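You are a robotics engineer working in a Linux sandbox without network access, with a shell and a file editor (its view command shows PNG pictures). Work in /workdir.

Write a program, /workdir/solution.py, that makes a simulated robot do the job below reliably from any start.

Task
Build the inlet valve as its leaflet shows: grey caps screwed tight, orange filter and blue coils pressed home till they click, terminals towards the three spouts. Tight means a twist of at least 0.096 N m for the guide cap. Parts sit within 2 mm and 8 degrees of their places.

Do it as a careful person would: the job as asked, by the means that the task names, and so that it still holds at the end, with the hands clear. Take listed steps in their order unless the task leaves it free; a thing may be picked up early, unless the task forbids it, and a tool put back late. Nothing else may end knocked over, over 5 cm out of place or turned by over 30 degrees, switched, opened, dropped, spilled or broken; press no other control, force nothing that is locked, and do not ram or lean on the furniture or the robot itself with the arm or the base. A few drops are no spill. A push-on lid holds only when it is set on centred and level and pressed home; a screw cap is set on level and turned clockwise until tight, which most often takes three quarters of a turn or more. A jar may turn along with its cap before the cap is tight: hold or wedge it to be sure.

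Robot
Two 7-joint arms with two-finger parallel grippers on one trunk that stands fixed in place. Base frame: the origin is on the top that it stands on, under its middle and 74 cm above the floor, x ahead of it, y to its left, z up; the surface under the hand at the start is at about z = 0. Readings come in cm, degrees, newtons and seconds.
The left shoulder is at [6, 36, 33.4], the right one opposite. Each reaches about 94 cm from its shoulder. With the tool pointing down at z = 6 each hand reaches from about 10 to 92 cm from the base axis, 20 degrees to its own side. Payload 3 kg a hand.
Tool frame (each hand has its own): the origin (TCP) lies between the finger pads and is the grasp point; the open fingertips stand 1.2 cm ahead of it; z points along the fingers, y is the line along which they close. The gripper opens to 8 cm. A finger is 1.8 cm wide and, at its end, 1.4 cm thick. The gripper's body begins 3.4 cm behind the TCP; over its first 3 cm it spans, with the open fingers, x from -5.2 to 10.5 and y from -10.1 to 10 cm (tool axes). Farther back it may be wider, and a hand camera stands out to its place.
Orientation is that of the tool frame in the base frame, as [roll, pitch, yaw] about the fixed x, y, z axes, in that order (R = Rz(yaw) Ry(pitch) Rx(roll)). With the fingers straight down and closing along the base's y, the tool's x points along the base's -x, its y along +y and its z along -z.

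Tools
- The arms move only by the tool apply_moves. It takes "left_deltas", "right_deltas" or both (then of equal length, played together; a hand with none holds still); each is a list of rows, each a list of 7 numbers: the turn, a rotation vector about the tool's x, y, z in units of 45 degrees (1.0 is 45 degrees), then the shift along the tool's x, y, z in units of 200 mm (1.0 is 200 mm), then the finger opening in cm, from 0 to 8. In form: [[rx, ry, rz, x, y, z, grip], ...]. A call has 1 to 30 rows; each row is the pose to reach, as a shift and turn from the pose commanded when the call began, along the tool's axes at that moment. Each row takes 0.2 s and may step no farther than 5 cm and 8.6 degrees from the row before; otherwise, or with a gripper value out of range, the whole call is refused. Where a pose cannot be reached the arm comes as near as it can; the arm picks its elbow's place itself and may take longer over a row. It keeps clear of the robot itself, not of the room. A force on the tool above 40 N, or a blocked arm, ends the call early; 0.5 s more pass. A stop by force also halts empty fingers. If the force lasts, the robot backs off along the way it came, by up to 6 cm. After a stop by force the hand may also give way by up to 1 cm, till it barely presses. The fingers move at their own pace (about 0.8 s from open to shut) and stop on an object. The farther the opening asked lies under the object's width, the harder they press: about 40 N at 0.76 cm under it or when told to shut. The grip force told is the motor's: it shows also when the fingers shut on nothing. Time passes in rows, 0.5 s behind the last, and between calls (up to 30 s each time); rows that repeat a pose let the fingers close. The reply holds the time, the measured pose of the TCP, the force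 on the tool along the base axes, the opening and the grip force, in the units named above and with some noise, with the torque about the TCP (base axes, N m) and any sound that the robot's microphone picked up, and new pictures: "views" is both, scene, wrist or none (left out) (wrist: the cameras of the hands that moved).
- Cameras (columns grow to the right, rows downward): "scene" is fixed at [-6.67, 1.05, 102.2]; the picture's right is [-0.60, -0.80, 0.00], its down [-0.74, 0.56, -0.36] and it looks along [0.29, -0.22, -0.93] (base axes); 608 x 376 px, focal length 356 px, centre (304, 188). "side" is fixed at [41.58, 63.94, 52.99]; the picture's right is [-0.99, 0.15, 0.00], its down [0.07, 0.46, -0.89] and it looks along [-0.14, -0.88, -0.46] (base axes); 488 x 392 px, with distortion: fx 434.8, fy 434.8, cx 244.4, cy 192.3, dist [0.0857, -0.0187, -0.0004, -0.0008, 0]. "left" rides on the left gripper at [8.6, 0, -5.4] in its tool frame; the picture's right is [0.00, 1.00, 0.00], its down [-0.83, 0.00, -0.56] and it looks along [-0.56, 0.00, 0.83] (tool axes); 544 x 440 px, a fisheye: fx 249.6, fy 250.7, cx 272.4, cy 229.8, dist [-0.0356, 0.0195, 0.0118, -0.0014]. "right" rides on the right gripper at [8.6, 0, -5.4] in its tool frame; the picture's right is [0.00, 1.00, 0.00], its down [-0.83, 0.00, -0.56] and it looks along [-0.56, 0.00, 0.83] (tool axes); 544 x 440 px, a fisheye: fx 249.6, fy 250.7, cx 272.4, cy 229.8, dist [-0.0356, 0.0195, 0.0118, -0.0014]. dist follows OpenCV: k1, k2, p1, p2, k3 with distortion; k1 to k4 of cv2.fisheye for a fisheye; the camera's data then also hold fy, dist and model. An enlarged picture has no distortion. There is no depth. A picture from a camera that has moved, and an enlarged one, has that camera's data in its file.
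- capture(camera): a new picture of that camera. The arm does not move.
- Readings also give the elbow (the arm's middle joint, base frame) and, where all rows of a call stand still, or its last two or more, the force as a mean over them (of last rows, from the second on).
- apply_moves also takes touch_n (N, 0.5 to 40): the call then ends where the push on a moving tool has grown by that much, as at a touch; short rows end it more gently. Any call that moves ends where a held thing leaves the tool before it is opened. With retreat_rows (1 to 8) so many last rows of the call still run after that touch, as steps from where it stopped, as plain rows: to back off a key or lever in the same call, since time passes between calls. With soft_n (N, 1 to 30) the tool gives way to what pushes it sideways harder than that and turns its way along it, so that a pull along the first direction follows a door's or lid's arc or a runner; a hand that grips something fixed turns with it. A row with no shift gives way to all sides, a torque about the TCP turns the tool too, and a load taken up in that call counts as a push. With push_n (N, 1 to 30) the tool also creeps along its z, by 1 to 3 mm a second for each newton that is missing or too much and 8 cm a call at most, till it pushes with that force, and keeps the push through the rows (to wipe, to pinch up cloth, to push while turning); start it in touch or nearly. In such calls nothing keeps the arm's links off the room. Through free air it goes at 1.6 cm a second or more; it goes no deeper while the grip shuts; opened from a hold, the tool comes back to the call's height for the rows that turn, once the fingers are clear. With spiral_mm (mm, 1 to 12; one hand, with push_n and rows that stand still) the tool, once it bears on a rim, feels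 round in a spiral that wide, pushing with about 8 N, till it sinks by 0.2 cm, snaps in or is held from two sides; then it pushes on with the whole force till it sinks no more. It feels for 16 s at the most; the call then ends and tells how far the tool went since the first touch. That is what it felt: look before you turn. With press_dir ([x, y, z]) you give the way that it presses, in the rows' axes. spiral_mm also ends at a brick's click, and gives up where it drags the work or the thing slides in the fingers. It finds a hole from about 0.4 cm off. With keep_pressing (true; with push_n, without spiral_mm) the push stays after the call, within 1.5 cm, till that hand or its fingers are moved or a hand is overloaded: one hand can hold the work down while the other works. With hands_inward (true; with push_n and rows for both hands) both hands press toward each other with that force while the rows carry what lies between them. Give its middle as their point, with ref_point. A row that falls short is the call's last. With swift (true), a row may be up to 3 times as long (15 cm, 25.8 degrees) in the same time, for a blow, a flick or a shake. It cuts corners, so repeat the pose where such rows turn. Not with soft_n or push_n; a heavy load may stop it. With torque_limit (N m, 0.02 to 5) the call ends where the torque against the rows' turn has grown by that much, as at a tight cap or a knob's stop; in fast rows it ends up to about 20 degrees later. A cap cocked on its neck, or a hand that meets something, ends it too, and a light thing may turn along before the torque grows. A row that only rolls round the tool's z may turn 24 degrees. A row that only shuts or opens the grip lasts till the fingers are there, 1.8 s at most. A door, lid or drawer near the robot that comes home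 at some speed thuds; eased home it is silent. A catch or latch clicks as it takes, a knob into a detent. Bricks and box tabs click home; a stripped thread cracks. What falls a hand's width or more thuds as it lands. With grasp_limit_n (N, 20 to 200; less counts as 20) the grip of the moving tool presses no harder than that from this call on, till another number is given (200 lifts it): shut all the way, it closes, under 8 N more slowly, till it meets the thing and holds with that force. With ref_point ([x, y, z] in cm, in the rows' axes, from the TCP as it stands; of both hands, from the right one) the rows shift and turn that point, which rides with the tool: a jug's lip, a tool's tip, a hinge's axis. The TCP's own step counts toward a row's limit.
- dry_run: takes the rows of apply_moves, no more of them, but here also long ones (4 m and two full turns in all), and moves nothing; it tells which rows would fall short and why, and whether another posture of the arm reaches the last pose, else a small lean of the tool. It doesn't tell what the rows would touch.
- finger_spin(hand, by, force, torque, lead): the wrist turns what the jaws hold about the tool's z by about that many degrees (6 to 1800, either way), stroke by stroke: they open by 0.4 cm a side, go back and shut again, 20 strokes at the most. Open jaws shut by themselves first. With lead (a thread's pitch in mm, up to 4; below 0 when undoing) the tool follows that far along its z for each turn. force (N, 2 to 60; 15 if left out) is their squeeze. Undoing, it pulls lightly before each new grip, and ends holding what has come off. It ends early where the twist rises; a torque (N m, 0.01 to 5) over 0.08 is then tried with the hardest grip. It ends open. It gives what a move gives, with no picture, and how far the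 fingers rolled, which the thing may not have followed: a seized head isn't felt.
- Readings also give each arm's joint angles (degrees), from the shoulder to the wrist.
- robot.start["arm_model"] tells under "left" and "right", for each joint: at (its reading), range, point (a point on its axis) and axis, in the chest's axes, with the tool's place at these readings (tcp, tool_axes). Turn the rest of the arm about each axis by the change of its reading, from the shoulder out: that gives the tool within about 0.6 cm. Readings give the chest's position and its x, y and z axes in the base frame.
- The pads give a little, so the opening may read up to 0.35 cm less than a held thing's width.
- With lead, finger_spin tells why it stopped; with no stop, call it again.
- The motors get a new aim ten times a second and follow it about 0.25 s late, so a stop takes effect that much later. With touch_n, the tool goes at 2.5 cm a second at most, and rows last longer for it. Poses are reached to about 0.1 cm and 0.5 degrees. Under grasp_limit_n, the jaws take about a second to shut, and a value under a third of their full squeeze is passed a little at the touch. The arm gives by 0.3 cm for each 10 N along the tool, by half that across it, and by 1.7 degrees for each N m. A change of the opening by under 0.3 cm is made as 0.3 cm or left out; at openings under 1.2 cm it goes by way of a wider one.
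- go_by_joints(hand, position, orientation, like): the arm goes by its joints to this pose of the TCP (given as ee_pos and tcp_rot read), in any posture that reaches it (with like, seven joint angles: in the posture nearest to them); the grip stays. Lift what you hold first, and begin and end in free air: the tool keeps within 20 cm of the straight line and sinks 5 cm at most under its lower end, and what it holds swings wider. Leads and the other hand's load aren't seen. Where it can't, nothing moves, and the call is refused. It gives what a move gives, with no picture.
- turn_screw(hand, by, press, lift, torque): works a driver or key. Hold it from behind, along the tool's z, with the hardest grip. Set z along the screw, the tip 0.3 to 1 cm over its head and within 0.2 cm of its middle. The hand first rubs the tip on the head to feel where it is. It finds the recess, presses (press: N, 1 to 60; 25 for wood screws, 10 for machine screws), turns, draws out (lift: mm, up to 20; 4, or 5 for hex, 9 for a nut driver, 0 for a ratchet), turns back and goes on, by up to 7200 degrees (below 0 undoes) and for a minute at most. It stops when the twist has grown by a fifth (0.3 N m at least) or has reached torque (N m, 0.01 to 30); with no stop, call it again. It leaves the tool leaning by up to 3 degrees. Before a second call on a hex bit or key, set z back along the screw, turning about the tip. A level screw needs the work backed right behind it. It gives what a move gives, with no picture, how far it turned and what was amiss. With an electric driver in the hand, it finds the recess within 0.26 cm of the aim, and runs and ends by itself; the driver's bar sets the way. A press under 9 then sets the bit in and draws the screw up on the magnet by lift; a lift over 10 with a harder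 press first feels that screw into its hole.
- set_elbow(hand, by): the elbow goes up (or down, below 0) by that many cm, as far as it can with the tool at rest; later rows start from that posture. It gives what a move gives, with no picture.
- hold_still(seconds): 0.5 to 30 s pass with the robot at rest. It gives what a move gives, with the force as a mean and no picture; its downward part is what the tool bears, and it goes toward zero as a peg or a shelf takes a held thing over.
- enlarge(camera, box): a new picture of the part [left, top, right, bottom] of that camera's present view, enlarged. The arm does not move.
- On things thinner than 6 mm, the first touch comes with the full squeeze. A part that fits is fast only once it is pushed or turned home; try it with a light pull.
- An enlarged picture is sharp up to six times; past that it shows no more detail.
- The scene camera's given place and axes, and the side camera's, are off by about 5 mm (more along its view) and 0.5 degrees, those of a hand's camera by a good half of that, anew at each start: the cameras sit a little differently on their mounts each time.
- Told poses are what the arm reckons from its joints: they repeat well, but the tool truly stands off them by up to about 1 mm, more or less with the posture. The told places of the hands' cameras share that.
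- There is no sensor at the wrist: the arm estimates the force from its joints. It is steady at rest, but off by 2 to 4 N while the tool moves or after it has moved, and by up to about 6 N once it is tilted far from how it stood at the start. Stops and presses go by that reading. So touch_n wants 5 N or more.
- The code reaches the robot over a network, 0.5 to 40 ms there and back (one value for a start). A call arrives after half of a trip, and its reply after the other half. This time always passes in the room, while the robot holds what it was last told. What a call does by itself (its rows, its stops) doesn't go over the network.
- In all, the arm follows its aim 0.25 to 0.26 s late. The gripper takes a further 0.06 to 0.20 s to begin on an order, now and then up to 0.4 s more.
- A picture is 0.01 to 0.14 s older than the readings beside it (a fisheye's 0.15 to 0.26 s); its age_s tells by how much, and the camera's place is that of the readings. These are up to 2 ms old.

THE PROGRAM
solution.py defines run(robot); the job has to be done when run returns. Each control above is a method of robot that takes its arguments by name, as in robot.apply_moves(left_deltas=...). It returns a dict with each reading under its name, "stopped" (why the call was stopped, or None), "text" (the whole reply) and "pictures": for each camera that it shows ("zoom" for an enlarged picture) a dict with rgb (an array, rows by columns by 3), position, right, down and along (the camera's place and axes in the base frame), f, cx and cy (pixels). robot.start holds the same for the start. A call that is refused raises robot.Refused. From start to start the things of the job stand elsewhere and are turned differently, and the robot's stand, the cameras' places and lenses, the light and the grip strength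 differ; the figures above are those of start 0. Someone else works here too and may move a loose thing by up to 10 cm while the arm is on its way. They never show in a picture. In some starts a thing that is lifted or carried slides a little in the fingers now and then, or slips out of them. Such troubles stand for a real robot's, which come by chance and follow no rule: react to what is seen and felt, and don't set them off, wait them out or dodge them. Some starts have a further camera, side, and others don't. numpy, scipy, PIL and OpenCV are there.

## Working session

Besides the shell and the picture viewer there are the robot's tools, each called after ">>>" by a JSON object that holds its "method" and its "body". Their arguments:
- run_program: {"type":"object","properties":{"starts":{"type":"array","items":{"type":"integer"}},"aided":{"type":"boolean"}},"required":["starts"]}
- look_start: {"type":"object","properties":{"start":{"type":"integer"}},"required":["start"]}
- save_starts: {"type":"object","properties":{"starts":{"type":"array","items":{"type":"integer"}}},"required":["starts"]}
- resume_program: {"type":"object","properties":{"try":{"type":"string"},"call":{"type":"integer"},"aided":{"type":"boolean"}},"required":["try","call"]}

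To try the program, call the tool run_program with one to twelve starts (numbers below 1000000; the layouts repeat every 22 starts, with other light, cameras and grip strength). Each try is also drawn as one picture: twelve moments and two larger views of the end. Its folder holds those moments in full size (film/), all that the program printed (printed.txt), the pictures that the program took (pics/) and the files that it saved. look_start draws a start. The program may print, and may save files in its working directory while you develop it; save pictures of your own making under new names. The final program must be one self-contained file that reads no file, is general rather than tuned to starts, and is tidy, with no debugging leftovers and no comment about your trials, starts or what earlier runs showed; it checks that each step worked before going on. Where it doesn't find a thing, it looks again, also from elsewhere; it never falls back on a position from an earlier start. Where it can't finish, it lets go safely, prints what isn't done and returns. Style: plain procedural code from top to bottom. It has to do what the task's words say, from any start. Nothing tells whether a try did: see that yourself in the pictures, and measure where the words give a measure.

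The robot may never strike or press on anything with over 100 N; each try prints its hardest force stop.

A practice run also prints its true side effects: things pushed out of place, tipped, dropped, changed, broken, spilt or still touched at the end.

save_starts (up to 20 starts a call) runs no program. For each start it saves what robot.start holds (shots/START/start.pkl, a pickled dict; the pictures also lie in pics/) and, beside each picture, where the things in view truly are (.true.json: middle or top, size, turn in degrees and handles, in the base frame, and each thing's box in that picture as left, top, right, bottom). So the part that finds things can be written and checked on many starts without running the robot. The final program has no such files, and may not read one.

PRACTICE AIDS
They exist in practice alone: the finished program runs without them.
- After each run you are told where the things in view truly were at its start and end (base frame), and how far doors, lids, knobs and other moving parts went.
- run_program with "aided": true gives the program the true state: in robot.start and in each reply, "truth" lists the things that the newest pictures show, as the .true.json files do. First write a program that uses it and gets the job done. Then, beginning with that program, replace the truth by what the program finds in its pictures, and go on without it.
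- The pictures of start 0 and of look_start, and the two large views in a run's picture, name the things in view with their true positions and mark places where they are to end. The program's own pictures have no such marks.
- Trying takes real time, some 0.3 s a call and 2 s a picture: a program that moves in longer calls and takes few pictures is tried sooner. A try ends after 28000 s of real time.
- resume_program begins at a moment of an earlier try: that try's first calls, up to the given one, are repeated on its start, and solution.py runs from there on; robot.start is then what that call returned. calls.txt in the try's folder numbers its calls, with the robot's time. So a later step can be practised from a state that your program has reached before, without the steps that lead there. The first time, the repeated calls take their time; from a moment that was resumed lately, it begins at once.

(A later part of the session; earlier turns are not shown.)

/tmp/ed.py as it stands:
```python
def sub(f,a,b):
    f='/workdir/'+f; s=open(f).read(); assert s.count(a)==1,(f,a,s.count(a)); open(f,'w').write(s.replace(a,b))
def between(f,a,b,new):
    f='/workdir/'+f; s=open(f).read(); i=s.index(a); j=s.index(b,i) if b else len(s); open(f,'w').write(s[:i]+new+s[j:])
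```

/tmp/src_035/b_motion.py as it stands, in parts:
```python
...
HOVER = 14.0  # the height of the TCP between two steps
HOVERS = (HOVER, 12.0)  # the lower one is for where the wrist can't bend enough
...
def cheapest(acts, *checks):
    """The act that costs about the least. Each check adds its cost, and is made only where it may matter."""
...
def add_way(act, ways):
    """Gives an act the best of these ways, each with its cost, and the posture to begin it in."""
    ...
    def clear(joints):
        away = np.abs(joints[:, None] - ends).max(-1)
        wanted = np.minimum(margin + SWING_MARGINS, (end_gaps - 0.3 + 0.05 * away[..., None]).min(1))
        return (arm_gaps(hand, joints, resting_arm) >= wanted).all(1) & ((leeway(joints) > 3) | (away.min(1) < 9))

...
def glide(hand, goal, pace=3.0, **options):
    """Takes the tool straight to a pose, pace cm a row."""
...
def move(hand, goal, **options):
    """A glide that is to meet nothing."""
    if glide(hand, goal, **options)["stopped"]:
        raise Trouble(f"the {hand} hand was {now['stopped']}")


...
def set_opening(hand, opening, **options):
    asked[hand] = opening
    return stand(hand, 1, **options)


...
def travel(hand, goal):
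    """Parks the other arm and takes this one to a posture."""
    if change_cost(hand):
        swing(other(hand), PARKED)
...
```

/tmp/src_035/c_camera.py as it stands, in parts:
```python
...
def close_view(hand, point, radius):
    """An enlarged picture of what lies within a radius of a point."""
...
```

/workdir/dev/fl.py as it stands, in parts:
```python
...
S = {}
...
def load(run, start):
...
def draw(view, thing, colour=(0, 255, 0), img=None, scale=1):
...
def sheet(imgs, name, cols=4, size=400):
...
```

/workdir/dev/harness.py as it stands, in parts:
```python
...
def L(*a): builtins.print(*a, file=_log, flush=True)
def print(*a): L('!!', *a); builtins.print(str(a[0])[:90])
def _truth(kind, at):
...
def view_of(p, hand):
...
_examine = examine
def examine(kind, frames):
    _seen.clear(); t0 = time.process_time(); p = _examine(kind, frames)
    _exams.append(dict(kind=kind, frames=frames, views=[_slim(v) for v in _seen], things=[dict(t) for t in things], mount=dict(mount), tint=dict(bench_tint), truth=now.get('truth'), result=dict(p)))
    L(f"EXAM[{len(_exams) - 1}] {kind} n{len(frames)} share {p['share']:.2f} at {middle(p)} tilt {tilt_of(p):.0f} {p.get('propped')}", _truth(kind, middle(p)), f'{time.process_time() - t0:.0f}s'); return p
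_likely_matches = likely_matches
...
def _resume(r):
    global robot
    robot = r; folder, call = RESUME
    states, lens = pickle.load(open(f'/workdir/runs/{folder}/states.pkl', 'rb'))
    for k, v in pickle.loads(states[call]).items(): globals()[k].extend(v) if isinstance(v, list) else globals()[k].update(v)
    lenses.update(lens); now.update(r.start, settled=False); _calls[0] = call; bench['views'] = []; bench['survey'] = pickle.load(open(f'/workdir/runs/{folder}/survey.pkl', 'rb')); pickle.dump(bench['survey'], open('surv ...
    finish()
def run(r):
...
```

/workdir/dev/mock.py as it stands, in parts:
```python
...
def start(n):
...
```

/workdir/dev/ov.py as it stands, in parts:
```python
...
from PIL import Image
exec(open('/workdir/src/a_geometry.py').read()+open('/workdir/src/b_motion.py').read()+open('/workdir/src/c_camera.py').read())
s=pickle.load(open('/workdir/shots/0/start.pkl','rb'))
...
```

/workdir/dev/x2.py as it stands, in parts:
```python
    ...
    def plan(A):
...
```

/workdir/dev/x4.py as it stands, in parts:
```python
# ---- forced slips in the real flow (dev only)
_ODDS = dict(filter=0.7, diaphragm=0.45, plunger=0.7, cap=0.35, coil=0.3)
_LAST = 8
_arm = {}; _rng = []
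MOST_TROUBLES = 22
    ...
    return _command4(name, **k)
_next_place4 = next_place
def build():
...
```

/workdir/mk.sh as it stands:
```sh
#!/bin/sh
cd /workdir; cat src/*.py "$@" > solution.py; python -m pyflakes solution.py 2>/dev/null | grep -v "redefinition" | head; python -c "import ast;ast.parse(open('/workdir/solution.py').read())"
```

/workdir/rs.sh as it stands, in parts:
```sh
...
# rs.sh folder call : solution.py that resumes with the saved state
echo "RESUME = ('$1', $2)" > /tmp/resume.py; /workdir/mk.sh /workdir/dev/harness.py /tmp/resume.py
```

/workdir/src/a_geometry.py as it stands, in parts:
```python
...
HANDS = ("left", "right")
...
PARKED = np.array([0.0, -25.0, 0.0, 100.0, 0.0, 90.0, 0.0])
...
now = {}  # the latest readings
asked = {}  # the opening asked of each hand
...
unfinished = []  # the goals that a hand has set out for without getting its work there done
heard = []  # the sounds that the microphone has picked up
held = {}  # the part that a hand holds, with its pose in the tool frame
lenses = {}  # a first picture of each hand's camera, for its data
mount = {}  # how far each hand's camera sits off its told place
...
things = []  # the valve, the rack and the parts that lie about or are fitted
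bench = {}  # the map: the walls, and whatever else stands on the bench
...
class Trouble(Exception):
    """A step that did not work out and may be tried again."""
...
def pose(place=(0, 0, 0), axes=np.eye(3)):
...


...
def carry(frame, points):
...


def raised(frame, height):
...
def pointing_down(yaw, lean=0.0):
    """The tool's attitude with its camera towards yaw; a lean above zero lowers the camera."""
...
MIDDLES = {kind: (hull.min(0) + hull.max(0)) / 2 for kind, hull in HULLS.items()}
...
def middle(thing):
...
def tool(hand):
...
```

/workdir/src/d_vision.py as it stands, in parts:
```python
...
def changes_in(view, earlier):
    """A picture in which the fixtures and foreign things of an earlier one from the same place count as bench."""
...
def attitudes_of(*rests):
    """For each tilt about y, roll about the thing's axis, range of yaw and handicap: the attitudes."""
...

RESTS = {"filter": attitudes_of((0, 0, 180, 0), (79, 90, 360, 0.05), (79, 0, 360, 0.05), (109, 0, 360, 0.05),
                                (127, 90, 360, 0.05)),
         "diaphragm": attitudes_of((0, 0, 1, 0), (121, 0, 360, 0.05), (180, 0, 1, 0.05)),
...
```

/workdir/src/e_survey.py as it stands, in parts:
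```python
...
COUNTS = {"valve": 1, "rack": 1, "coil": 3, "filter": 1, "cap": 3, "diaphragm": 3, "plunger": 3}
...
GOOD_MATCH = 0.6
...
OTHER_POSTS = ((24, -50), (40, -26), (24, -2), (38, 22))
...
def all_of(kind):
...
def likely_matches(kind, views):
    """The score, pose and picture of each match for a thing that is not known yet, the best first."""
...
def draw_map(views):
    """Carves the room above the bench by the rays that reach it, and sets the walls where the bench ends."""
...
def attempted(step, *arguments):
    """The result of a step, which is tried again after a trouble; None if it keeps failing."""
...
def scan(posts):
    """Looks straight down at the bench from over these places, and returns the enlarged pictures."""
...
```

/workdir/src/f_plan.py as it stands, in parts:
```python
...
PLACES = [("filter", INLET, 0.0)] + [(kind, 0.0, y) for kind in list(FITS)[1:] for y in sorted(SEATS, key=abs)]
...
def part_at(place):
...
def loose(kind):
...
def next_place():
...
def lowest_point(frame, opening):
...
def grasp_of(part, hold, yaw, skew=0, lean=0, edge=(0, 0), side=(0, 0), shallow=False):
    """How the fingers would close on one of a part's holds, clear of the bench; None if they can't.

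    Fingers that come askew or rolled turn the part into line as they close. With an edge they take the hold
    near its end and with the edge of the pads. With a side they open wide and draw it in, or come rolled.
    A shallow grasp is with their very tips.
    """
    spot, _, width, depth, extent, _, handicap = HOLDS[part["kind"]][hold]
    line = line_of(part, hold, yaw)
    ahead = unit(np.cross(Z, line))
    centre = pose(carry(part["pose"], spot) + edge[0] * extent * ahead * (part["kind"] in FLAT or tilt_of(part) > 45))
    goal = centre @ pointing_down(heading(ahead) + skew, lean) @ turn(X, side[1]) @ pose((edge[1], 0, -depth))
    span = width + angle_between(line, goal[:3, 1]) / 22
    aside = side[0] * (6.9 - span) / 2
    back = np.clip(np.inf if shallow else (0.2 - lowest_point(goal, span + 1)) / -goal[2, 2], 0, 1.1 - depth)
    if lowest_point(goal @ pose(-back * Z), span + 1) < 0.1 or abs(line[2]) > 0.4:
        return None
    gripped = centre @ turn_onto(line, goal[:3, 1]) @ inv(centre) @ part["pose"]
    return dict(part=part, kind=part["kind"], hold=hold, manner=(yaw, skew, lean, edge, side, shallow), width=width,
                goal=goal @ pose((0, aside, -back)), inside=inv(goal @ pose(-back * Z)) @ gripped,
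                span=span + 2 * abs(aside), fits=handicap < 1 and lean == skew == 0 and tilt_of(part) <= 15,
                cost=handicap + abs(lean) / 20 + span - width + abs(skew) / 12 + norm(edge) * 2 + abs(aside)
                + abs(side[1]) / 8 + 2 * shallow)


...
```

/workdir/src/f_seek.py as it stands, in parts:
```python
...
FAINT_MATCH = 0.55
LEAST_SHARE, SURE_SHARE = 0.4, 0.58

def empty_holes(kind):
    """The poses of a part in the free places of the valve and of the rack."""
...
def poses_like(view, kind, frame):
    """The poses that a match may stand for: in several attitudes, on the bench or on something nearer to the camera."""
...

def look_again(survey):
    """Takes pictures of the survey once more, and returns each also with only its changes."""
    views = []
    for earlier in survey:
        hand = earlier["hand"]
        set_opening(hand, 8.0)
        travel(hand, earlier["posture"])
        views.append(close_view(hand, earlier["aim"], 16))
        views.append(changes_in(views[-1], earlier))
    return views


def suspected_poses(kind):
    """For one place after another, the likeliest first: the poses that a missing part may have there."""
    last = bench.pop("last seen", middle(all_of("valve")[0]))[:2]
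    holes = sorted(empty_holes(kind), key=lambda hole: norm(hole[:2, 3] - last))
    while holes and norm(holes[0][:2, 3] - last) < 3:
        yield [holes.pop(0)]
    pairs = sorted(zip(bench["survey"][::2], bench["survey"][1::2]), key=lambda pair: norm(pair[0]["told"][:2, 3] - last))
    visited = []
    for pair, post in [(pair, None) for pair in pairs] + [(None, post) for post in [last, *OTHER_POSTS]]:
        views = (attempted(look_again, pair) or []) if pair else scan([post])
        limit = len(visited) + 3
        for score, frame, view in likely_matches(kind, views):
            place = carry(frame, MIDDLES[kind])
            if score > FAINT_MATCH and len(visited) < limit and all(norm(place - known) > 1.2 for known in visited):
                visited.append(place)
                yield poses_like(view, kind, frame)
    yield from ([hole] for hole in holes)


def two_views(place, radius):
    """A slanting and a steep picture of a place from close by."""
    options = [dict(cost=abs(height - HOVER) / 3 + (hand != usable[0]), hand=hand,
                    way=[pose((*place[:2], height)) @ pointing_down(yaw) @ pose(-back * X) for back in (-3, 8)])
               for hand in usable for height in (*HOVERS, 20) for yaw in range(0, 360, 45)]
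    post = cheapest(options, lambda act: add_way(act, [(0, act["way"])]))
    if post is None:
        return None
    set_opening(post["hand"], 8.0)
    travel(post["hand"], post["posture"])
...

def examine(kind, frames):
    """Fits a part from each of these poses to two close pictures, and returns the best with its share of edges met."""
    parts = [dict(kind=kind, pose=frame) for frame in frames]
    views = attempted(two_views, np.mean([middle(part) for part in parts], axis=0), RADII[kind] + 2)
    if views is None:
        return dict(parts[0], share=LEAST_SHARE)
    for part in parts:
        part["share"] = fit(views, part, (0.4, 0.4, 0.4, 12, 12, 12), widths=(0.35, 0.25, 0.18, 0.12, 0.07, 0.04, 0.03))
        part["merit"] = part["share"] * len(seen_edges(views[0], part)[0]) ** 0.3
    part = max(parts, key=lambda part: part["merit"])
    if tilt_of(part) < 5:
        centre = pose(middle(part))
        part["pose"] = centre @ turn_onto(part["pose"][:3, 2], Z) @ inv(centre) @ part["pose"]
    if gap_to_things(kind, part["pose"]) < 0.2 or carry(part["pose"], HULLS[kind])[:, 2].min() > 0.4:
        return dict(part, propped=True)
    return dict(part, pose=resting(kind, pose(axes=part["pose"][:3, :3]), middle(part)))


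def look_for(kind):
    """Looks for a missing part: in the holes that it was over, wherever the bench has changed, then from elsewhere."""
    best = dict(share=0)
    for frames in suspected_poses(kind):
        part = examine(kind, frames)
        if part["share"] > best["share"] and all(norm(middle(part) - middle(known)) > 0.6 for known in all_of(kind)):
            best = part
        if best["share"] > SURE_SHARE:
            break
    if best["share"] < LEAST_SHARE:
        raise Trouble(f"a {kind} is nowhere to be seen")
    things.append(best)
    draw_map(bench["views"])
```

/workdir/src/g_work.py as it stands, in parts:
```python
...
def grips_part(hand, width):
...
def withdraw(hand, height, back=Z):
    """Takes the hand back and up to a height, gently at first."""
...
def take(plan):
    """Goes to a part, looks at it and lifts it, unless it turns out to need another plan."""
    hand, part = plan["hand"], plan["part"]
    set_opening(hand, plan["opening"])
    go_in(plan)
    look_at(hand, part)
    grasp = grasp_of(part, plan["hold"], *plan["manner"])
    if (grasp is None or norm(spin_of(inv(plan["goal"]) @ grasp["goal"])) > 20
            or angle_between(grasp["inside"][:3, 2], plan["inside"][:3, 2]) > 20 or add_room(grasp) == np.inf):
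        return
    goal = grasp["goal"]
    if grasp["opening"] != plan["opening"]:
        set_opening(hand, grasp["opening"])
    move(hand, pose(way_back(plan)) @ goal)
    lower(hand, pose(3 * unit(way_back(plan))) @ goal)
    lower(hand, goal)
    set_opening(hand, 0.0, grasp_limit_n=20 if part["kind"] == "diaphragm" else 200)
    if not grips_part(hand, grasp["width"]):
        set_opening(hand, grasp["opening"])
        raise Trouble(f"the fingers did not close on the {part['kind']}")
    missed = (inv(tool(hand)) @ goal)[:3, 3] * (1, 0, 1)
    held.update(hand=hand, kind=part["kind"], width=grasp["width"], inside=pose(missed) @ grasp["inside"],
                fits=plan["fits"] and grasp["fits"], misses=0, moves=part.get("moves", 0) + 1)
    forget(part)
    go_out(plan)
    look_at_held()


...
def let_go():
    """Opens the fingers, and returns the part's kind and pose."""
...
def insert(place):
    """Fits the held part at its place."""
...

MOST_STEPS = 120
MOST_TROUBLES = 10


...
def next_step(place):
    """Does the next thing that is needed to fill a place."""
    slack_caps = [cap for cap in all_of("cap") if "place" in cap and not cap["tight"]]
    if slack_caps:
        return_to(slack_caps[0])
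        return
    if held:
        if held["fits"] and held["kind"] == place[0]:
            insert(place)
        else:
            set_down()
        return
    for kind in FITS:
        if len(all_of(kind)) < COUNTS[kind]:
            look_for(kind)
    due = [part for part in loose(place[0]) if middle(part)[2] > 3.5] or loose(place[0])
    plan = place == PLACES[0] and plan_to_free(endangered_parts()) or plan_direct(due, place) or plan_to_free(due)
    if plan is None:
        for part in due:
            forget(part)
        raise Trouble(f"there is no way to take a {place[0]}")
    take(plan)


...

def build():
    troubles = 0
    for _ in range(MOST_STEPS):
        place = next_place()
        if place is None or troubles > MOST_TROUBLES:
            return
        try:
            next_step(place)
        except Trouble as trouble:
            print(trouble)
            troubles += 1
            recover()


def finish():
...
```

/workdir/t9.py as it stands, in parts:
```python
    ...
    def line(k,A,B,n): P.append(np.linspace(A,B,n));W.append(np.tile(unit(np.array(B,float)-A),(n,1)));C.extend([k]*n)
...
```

View /workdir/v/d2.png

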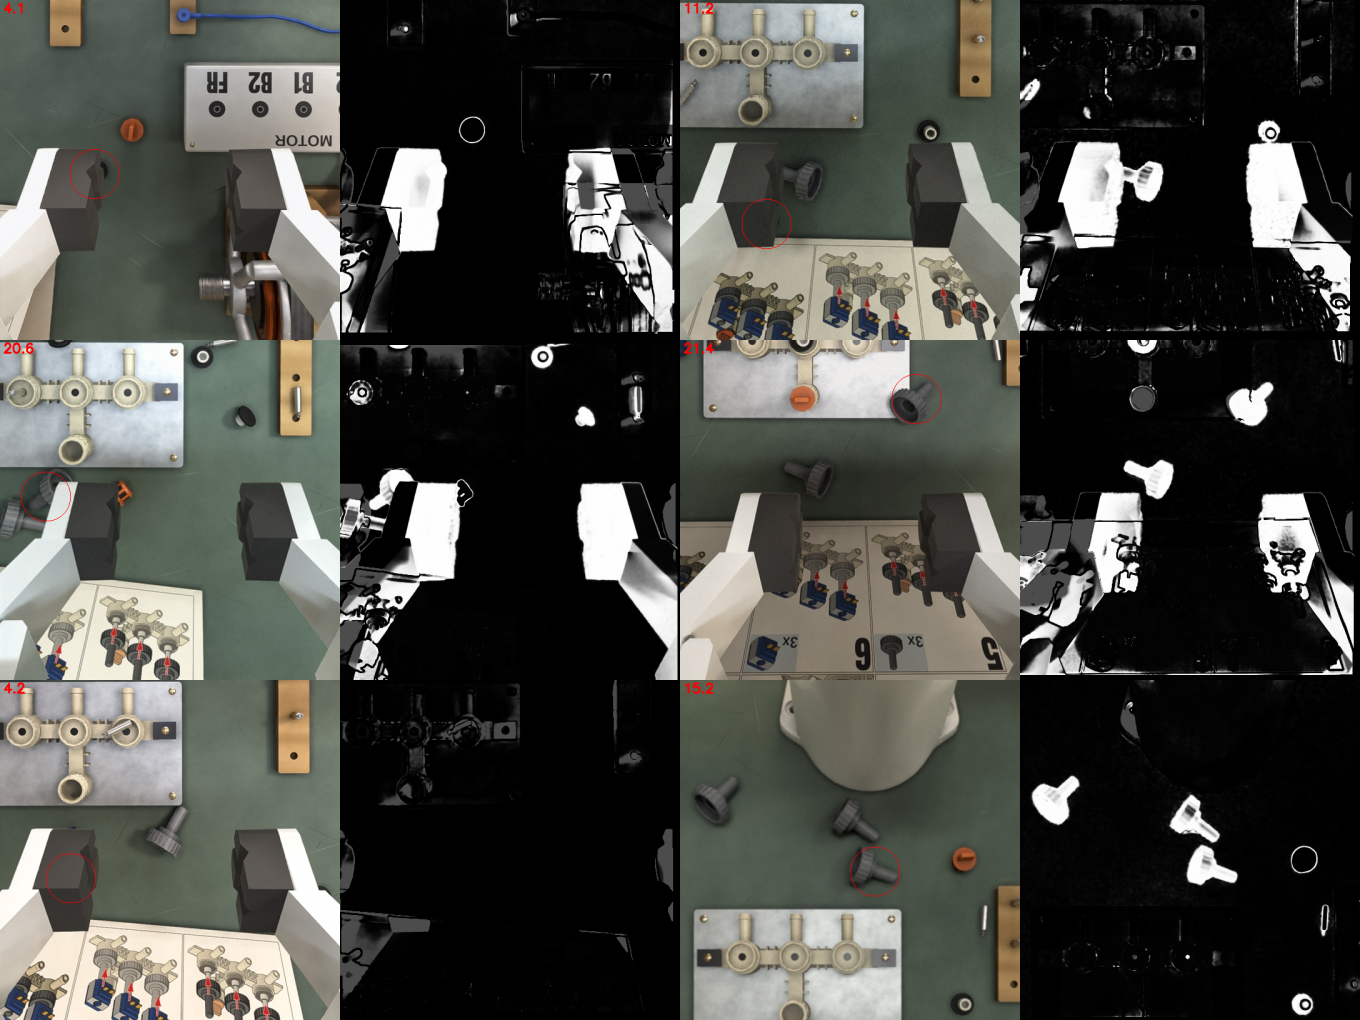

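```bash
cd /workdir; cat > /tmp/ed2.py <<'EOF'
exec(open('/workdir/dev/ed.py').read())
f='src/f_seek.py'
sub(f,'LEAST_SHARE, SURE_SHARE = 0.4, 0.58','LEAST_SHARE, SURE_SHARE = 0.45, 0.58\nBASELINES = [[(3, 0, 0), (-8, 0, 0)]] + [[(ahead, -4.5, 0), (ahead, 4.5, 0)] for ahead in (-2, 4, -8)]')
between(f,'def look_again(','def examine(','''def look_again(survey):
    """Takes pictures of the survey once more, and returns what has changed in them."""
    hand = survey[0]["hand"]
    set_opening(hand, 8.0)
    travel(hand, survey[0]["posture"])
    return [changes_in(close_view(hand, earlier["aim"], 16), earlier) for earlier in survey]


def suspected_poses(kind):
    """For one place after another, the likeliest first: the poses that a missing part may have there, and how
    well it matches a change on the bench."""
    last = bench.pop("last seen", middle(all_of("valve")[0]))[:2]
    holes = sorted(empty_holes(kind), key=lambda hole: norm(hole[:2, 3] - last))
    while holes and norm(holes[0][:2, 3] - last) < 3:
        yield [holes.pop(0)], 0
    pairs = sorted(zip(bench["survey"][::2], bench["survey"][1::2]), key=lambda pair: norm(pair[0]["told"][:2, 3] - last))
    visited = []
    for pair, post in [(pair, None) for pair in pairs] + [(None, post) for post in [last, *OTHER_POSTS]]:
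        views = (attempted(look_again, pair) or []) if pair else scan([post])
        limit = len(visited) + 3
        for score, frame, view in likely_matches(kind, views):
            place = carry(frame, MIDDLES[kind])
            if (score > (FAINT_MATCH if pair else GOOD_MATCH + 0.1) and len(visited) < limit
                    and all(norm(place - known) > 1.2 for known in visited)):
                visited.append(place)
                yield poses_like(view, kind, frame), score if pair else 0
        while holes and pair is pairs[-1]:
            yield [holes.pop(0)], 0


def two_views(place, radius):
    """Two pictures of a place from close by, taken some way apart."""
    options = [dict(cost=abs(height - HOVER) / 3 + (hand != usable[0]) + number, hand=hand,
                    way=[pose((*place[:2], height)) @ pointing_down(yaw) @ pose(shift) for shift in shifts])
               for hand in usable for height in (*HOVERS, 20) for yaw in range(0, 360, 45)
               for number, shifts in enumerate(BASELINES)]
    post = cheapest(options, lambda act: add_way(act, [(0, act["way"])]))
    if post is None:
        return None
    set_opening(post["hand"], 8.0)
    travel(post["hand"], post["posture"])
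    first = close_view(post["hand"], place, radius)
    move(post["hand"], post["way"][1])
    return [first, close_view(post["hand"], place, radius)]


''')
sub(f,'''        return dict(parts[0], share=LEAST_SHARE)
''','''        return None
''')
between(f,'def look_for(',None,'''def look_for(kind):
    """Looks for a missing part: in the holes that it was over, wherever the bench has changed, then from elsewhere."""
    best = dict(share=LEAST_SHARE)
    for frames, match in suspected_poses(kind):
        part = examine(kind, frames) or dict(kind=kind, pose=frames[0], share=match - 0.15)
        if part["share"] > (best["share"] if match else SURE_SHARE) and all(
                norm(middle(part) - middle(known)) > 0.6 for known in all_of(kind)):
            best = part
        if best["share"] > SURE_SHARE:
            break
    if "pose" not in best:
        raise Trouble(f"a {kind} is nowhere to be seen")
    things.append(best)
    draw_map(bench["views"])
''')
f='src/f_plan.py'
sub(f,'''                span=span + 2 * abs(aside), fits=''','''                askew=span, span=span + 2 * abs(aside), fits=''')
f='src/g_work.py'
sub(f,'''    if not grips_part(hand, grasp["width"]):
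        set_opening(hand, grasp["opening"])
        raise Trouble(f"the fingers did not close on the {part['kind']}")
''','''    fits = plan["fits"] and grasp["fits"]
    if not fits and grasp["width"] + 0.3 < now[hand + "_opening"] < grasp["askew"] + 0.2:
        grasp.update(width=now[hand + "_opening"], inside=inv(goal) @ part["pose"])
    if not grips_part(hand, grasp["width"]):
        set_opening(hand, grasp["opening"])
        raise Trouble(f"the fingers did not close on the {part['kind']}")
''')
sub(f,'''                fits=plan["fits"] and grasp["fits"], misses=0,''','''                fits=fits, misses=0,''')
EOF
python /tmp/ed2.py; grep -n "op " runs/037_start4/log.txt | sed -n 1,1p; ./lg.sh 037 4 736 752 230 | head -30
```

```text
1:  #1 1s ap l n2  [55.13 -9.72 38.01] q[39 21  5 83 -2 76 44] F[0.5, 0.5, -0.9] op 8.01 0.1
 #737 1046s ap l n1 [48.59 -23.83 14.05] q[47 41 14 93 -69 45 -72] F[0.0, -1.1, -0.2] op 3.01 0.0
 #738 1048s go l dq 2 [44.96 -22.88 12.39] q[24 47 44 100 -89 54 -79] F[0.8, -0.7, -0.3] op 3.01 0.2
 #739 1050s go l dq 4 [47.99 -22.78 28.02] q[-3 52 76 107 -110 61 -86] F[-0.7, -1.6, -1.1] op 3.01 0.0
 #740 1051s go l dq 1 [47.96 -22.78 14.04] q[3 64 67 106 -126 62 -76] F[0.4, 0.0, -0.9] op 3.01 0.1
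 search look_at filter 0.81 [49.69 -23.73 1.17] off 0.07 tilt 79
 fit[30] look_at filter share 0.77 at [49.7 -23.73 1.18] tilt 80.6 moved [0.02 0.01 0.01] [-0.71 -1.49 -3.66] TRUE [49.5, -23.8, 1.2] tilt 81 yaw -130.0
 #743 1053s ap l n1 [47.97 -22.75 14.] q[3 64 67 106 -126 62 -76] F[0.5, 0.2, -1.0] op 3.01 0.1
 #744 1054s ap l n1 [48.07 -22.85 14.] q[3 64 66 106 -127 61 -77] F[0.7, 0.7, -1.0] op 3.01 0.1
 #745 1058s ap l n9 {'touch_n': 8} [48.05 -22.86 5.01] q[7 72 60 101 -135 60 -72] F[0.0, -0.2, -1.5] op 3.01 0.1
 #746 1059s ap l n3 {'touch_n': 8} [48.03 -22.8 2.14] q[9 75 58 99 -137 60 -70] F[0.0, -0.6, -0.4] op 3.01 0.1
 #747 1060s ap l n1 {'grasp_limit_n': 200} [48.03 -22.8 2.13] q[9 75 58 99 -137 60 -70] F[0.1, -0.7, -0.5] op 0.0 28.3
 #748 1062s ap l n1 [48.03 -22.8 2.13] q[9 75 58 99 -137 60 -70] F[0.1, -0.7, -0.5] op 3.01 0.0
!! the fingers did not close on the filter
 #750 1068s ap l n10 {'touch_n': 15} [48.03 -22.81 11.96] q[4 66 65 105 -128 61 -75] F[1.1, -0.7, -1.8] op 3.01 0.1
STEP #750
TAKE filter left at [49.7 -23.73 1.18] hold 1 20 ((0, 0), (0, 0), True) lean 30 fits False cost 12.2 open 3.4 way 2 h14 #750 real 1549
 #751 1082s ap l n1 [48.03 -22.8 11.93] q[4 66 65 105 -128 61 -75] F[1.1, -0.7, -1.9] op 3.39 0.1
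 #752 1083s go l dq 4 [47.98 -22.79 18.99] q[2 57 67 107 -118 59 -78] F[0.9, -0.3, -1.7] op 3.39 0.1
```

```bash
cd /workdir; cat > /tmp/n6.py <<'EOF'
import sys; sys.path.insert(0,'/workdir/dev')
from fl import *
recs,get=load('037',4); ims=[]
for i in (29,30,31):
    r=get(i); v=r['views'][0]; ims.append(draw(v,dict(kind=r['kind'],pose=r['end'])))
recs,get=load('037',11)
for i,r in enumerate(recs):
    if r['who']=='look_at' and r['kind']=='filter' and S['angle_between'](r['end'][:3,2],S['Z'])>30 and len(ims)<4:
        r=get(i); v=r['views'][0]; ims.append(draw(v,dict(kind=r['kind'],pose=r['end'])))
sheet(ims,'d2',cols=4,size=340)
EOF
python /tmp/n6.py
```

```text
(no output)
```

View /workdir/v/d2.png

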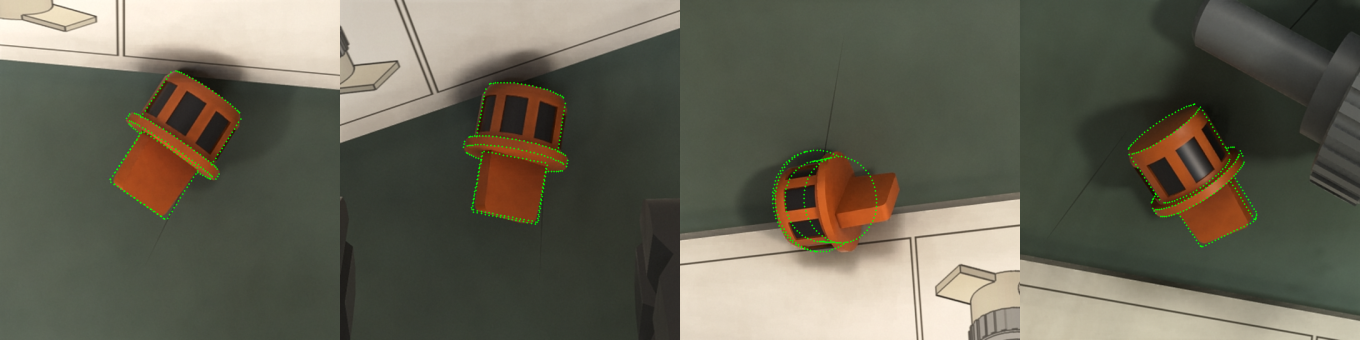

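```bash
cd /workdir; cat > /tmp/ed3.py <<'EOF'
exec(open('/workdir/dev/ed.py').read())
sub('src/d_vision.py','''attitudes_of((0, 0, 180, 0), (79, 90, 360, 0.05), (79, 0, 360, 0.05), (109, 0, 360, 0.05),
                                (127, 90, 360, 0.05)),''','''attitudes_of((0, 0, 180, 0), (109, 0, 360, 0.05), (127, 90, 360, 0.05),
                                *[(79, roll, 360, 0.05) for roll in (0, 45, 90, 135)]),''')
sub('src/f_plan.py','abs(line[2]) > 0.4:','abs(line[2]) > 0.75:')
sub('src/a_geometry.py','''heard = []''','''given_up = set()  # the kinds of part of which one has been looked for in vain
heard = []''')
sub('src/f_seek.py','''    if "pose" not in best:
''','''    if "pose" not in best:
        given_up.add(kind)
''')
f='src/g_work.py'
sub(f,'''MOST_STEPS = 120
MOST_TROUBLES = 10
''','''MOST_STEPS, MOST_TROUBLES, MOST_SECONDS = 150, 25, 5000
''')
sub(f,'''        if len(all_of(kind)) < COUNTS[kind]:
            look_for(kind)''','''        if len(all_of(kind)) < COUNTS[kind] and (kind not in given_up or kind == place[0] and not loose(kind)):
            look_for(kind)''')
between(f,'def build():',None,'''def worked(step, *arguments):
    """Does a step and tells whether it went without trouble."""
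    try:
        step(*arguments)
    except Trouble as trouble:
        print(trouble)
        attempted(recover)
        return False
    return True


def build():
    """Fills one place after another."""
    troubles = 0
    for _ in range(MOST_STEPS):
        if next_place() and troubles < MOST_TROUBLES and now["time_s"] < MOST_SECONDS:
            troubles += not worked(next_step, next_place())


def leave_here():
    """Lowers the held part till it rests on whatever is under it, and lets go."""
    hand = held["hand"]
    glide(hand, raised(tool(hand), 0.2 - lowest_point(tool(hand), held["width"])), pace=1.0, touch_n=6)
    let_go()
    withdraw(hand, HOVER)


def clear_hands():
    """Puts down what is still held and parks the arms."""
    for step in (set_down, set_down, leave_here):
        if held:
            worked(step)
    for hand in usable:
        attempted(swing, hand, PARKED)


def run(given_robot):
    global robot
    robot = given_robot
    now.update(robot.start, settled=True)
    for hand in HANDS:
        asked[hand], mount[hand] = 8.0, np.eye(4)
        lenses[hand] = view_of(robot.start["pictures"][hand], hand)
    for hand in HANDS:
        attempted(rise, hand, 38)
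    if worked(take_stock) and worked(choose_builder):
        build()
    clear_hands()
    missing = [place[0] for place in PLACES if not part_at(place)]
    missing += ["tightening a cap" for cap in all_of("cap") if "place" in cap and not cap["tight"]]
    print("Not done: " + ", ".join(missing) if missing else "The valve is built.")
''')
f='dev/harness.py'
sub(f,'''draw_map([])
    finish()''','''draw_map([])
    build(); clear_hands()''')
sub(f,"""    _seen.clear(); t0 = time.process_time(); p = _examine(kind, frames)
""","""    _seen.clear(); t0 = time.process_time(); p = _examine(kind, frames)
    if p is None: L('EXAM none', carry(frames[0], MIDDLES[kind]), _truth(kind, frames[0][:3, 3])); return p
""")
between('dev/x4.py','_next_place4 =',None,'''def build():
    troubles = 0
    for _ in range(MOST_STEPS):
        place = next_place()
        if place is None or PLACES.index(place) >= _LAST or troubles > MOST_TROUBLES or time.time() - _t0 > _REAL: return
        troubles += not worked(next_step, place)
''')
sub('dev/x4.py','_LAST = 8\n','_LAST = 8; _REAL = 2900\n')
sub('dev/x4.py','dict(filter=0.7, diaphragm=0.45, plunger=0.7, cap=0.35, coil=0.3)','dict(filter=0.4, diaphragm=0.4, plunger=0.65, cap=0.6, coil=0.3)')
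EOF
python /tmp/ed3.py; grep -n "finish" dev/*.py | head; cat dev/mk2.sh
```

```text
dev/harness.py:88:_STATE = ('things', 'bench', 'mount', 'bench_tint', 'asked', 'held', 'usable', 'refused', 'fitting_costs', 'unfinished')
dev/mock.py:11:    for h in HANDS: refused[h].clear(); unfinished.clear()
dev/x1.py:9:def finish():
dev/x2.py:3:def finish():
dev/x3.py:4:def finish():
#!/bin/bash
# run the mock on the given layouts, two at a time
cd /workdir; export OMP_NUM_THREADS=1 OPENBLAS_NUM_THREADS=1; mkdir -p /tmp/mock; rm -rf /tmp/msrc; cp -r src /tmp/msrc; export SRC=/tmp/msrc
printf '%s\n' "$@" | xargs -P2 -I{} sh -c 'timeout 500 python dev/mock.py {} > /tmp/mock/{}.txt 2>&1'
for n in "$@"; do cat /tmp/mock/$n.txt | tr '\n' ' ' | cut -c1-600; echo; done | grep .
```

```bash
cd /workdir; sed -i "s/'fitting_costs', 'unfinished')/'fitting_costs', 'unfinished', 'given_up')/" dev/harness.py; ./mk.sh; python -m pyflakes solution.py; timeout 300 dev/mk2.sh 7 2>&1 | tail -5; ./mk.sh dev/harness.py dev/x4.py
```

```text
 # 7 right: Traceback (most recent call last):   File "/workdir/dev/mock.py", line 61, in <module>     choose_builder(); print('\n#',n,usable[0],end=': '); build(); print('| legs',robot.legs,f'{time.process_time()-t0:.0f}s',sum(bool(part_at(p)) for p in PLACES),[(t['kind'],middle(t)[:2].round(1).tolist()) for t in loose(next_place()[0])] if next_place() else '',end='')                                                          ~~~~~^^   File "src", line 1949, in build KeyError: 'time_s' 
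python3.13: No module named pyflakes
```

```bash
cd /workdir; cat > dev/names.py <<'EOF'
import ast,builtins,sys,symtable
src=open(sys.argv[1] if len(sys.argv)>1 else '/workdir/solution.py').read()
top=symtable.symtable(src,'s','exec'); defined={s.get_name() for s in top.get_symbols() if s.is_assigned() or s.is_imported() or s.is_namespace()}|set(dir(builtins))
used=set()
def walk(t):
    for s in t.get_symbols():
        if s.is_referenced() and (s.is_global() or t is top): used.add(s.get_name())
        if t is not top and t.get_type()=='function' and s.is_local() and s.is_assigned() and not s.is_referenced() and s.get_name()!='_' and not any(s.get_name() in c.get_identifiers() for c in t.get_children()): print('unused local',t.get_name(),s.get_name())
    for c in t.get_children(): walk(c)
walk(top)
print('undefined',used-defined); print('unused',[n for n in defined-used-set(dir(builtins))])
EOF
sed -i "s/choose_builder(); print('\\\\n#'/now['time_s']=0; choose_builder(); print('\\\\n#'/" dev/mock.py; ./mk.sh; python dev/names.py; timeout 300 dev/mk2.sh 7 2>&1 | tail -5; ./mk.sh dev/harness.py dev/x4.py; python dev/names.py | grep undefined
```

```text
unused local hand_solids half
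unused local edges_of x
unused local edges_of y
unused local edges_of foot
unused local edges_of top
unused local edges_of side
unused local hand_gap solids
unused local reach good
unused local edge_maps xy
unused local edge_maps total
unused local outline hx
unused local outline hy
unused local outline c
unused local outline s
unused local calibrate yaw
unused local take_stock x
unused local take_stock yaw
unused local when_due due
unused local plan_put_down leans
unused local choose_builder hardest
unused local hardest place
unused local poses_like sight
unused local two_views yaw
undefined set()
unused ['run']
 # 7 right: coiR12*(0,-40)E >t0 filL6*(2,30)E >t10 diaR5*(0,10) >t0 diaR6*(0,20)h9 >t0 pluR9h9 pluR9h9 capR6*(0,20) >t30 capR9*(0,-50) >t25 capR15*(0,10) >t110 capR7*(0,20) >t31 coiR13*(0,-10,s-15)h9 >t0 | legs 120 100s 13 
undefined set()
```

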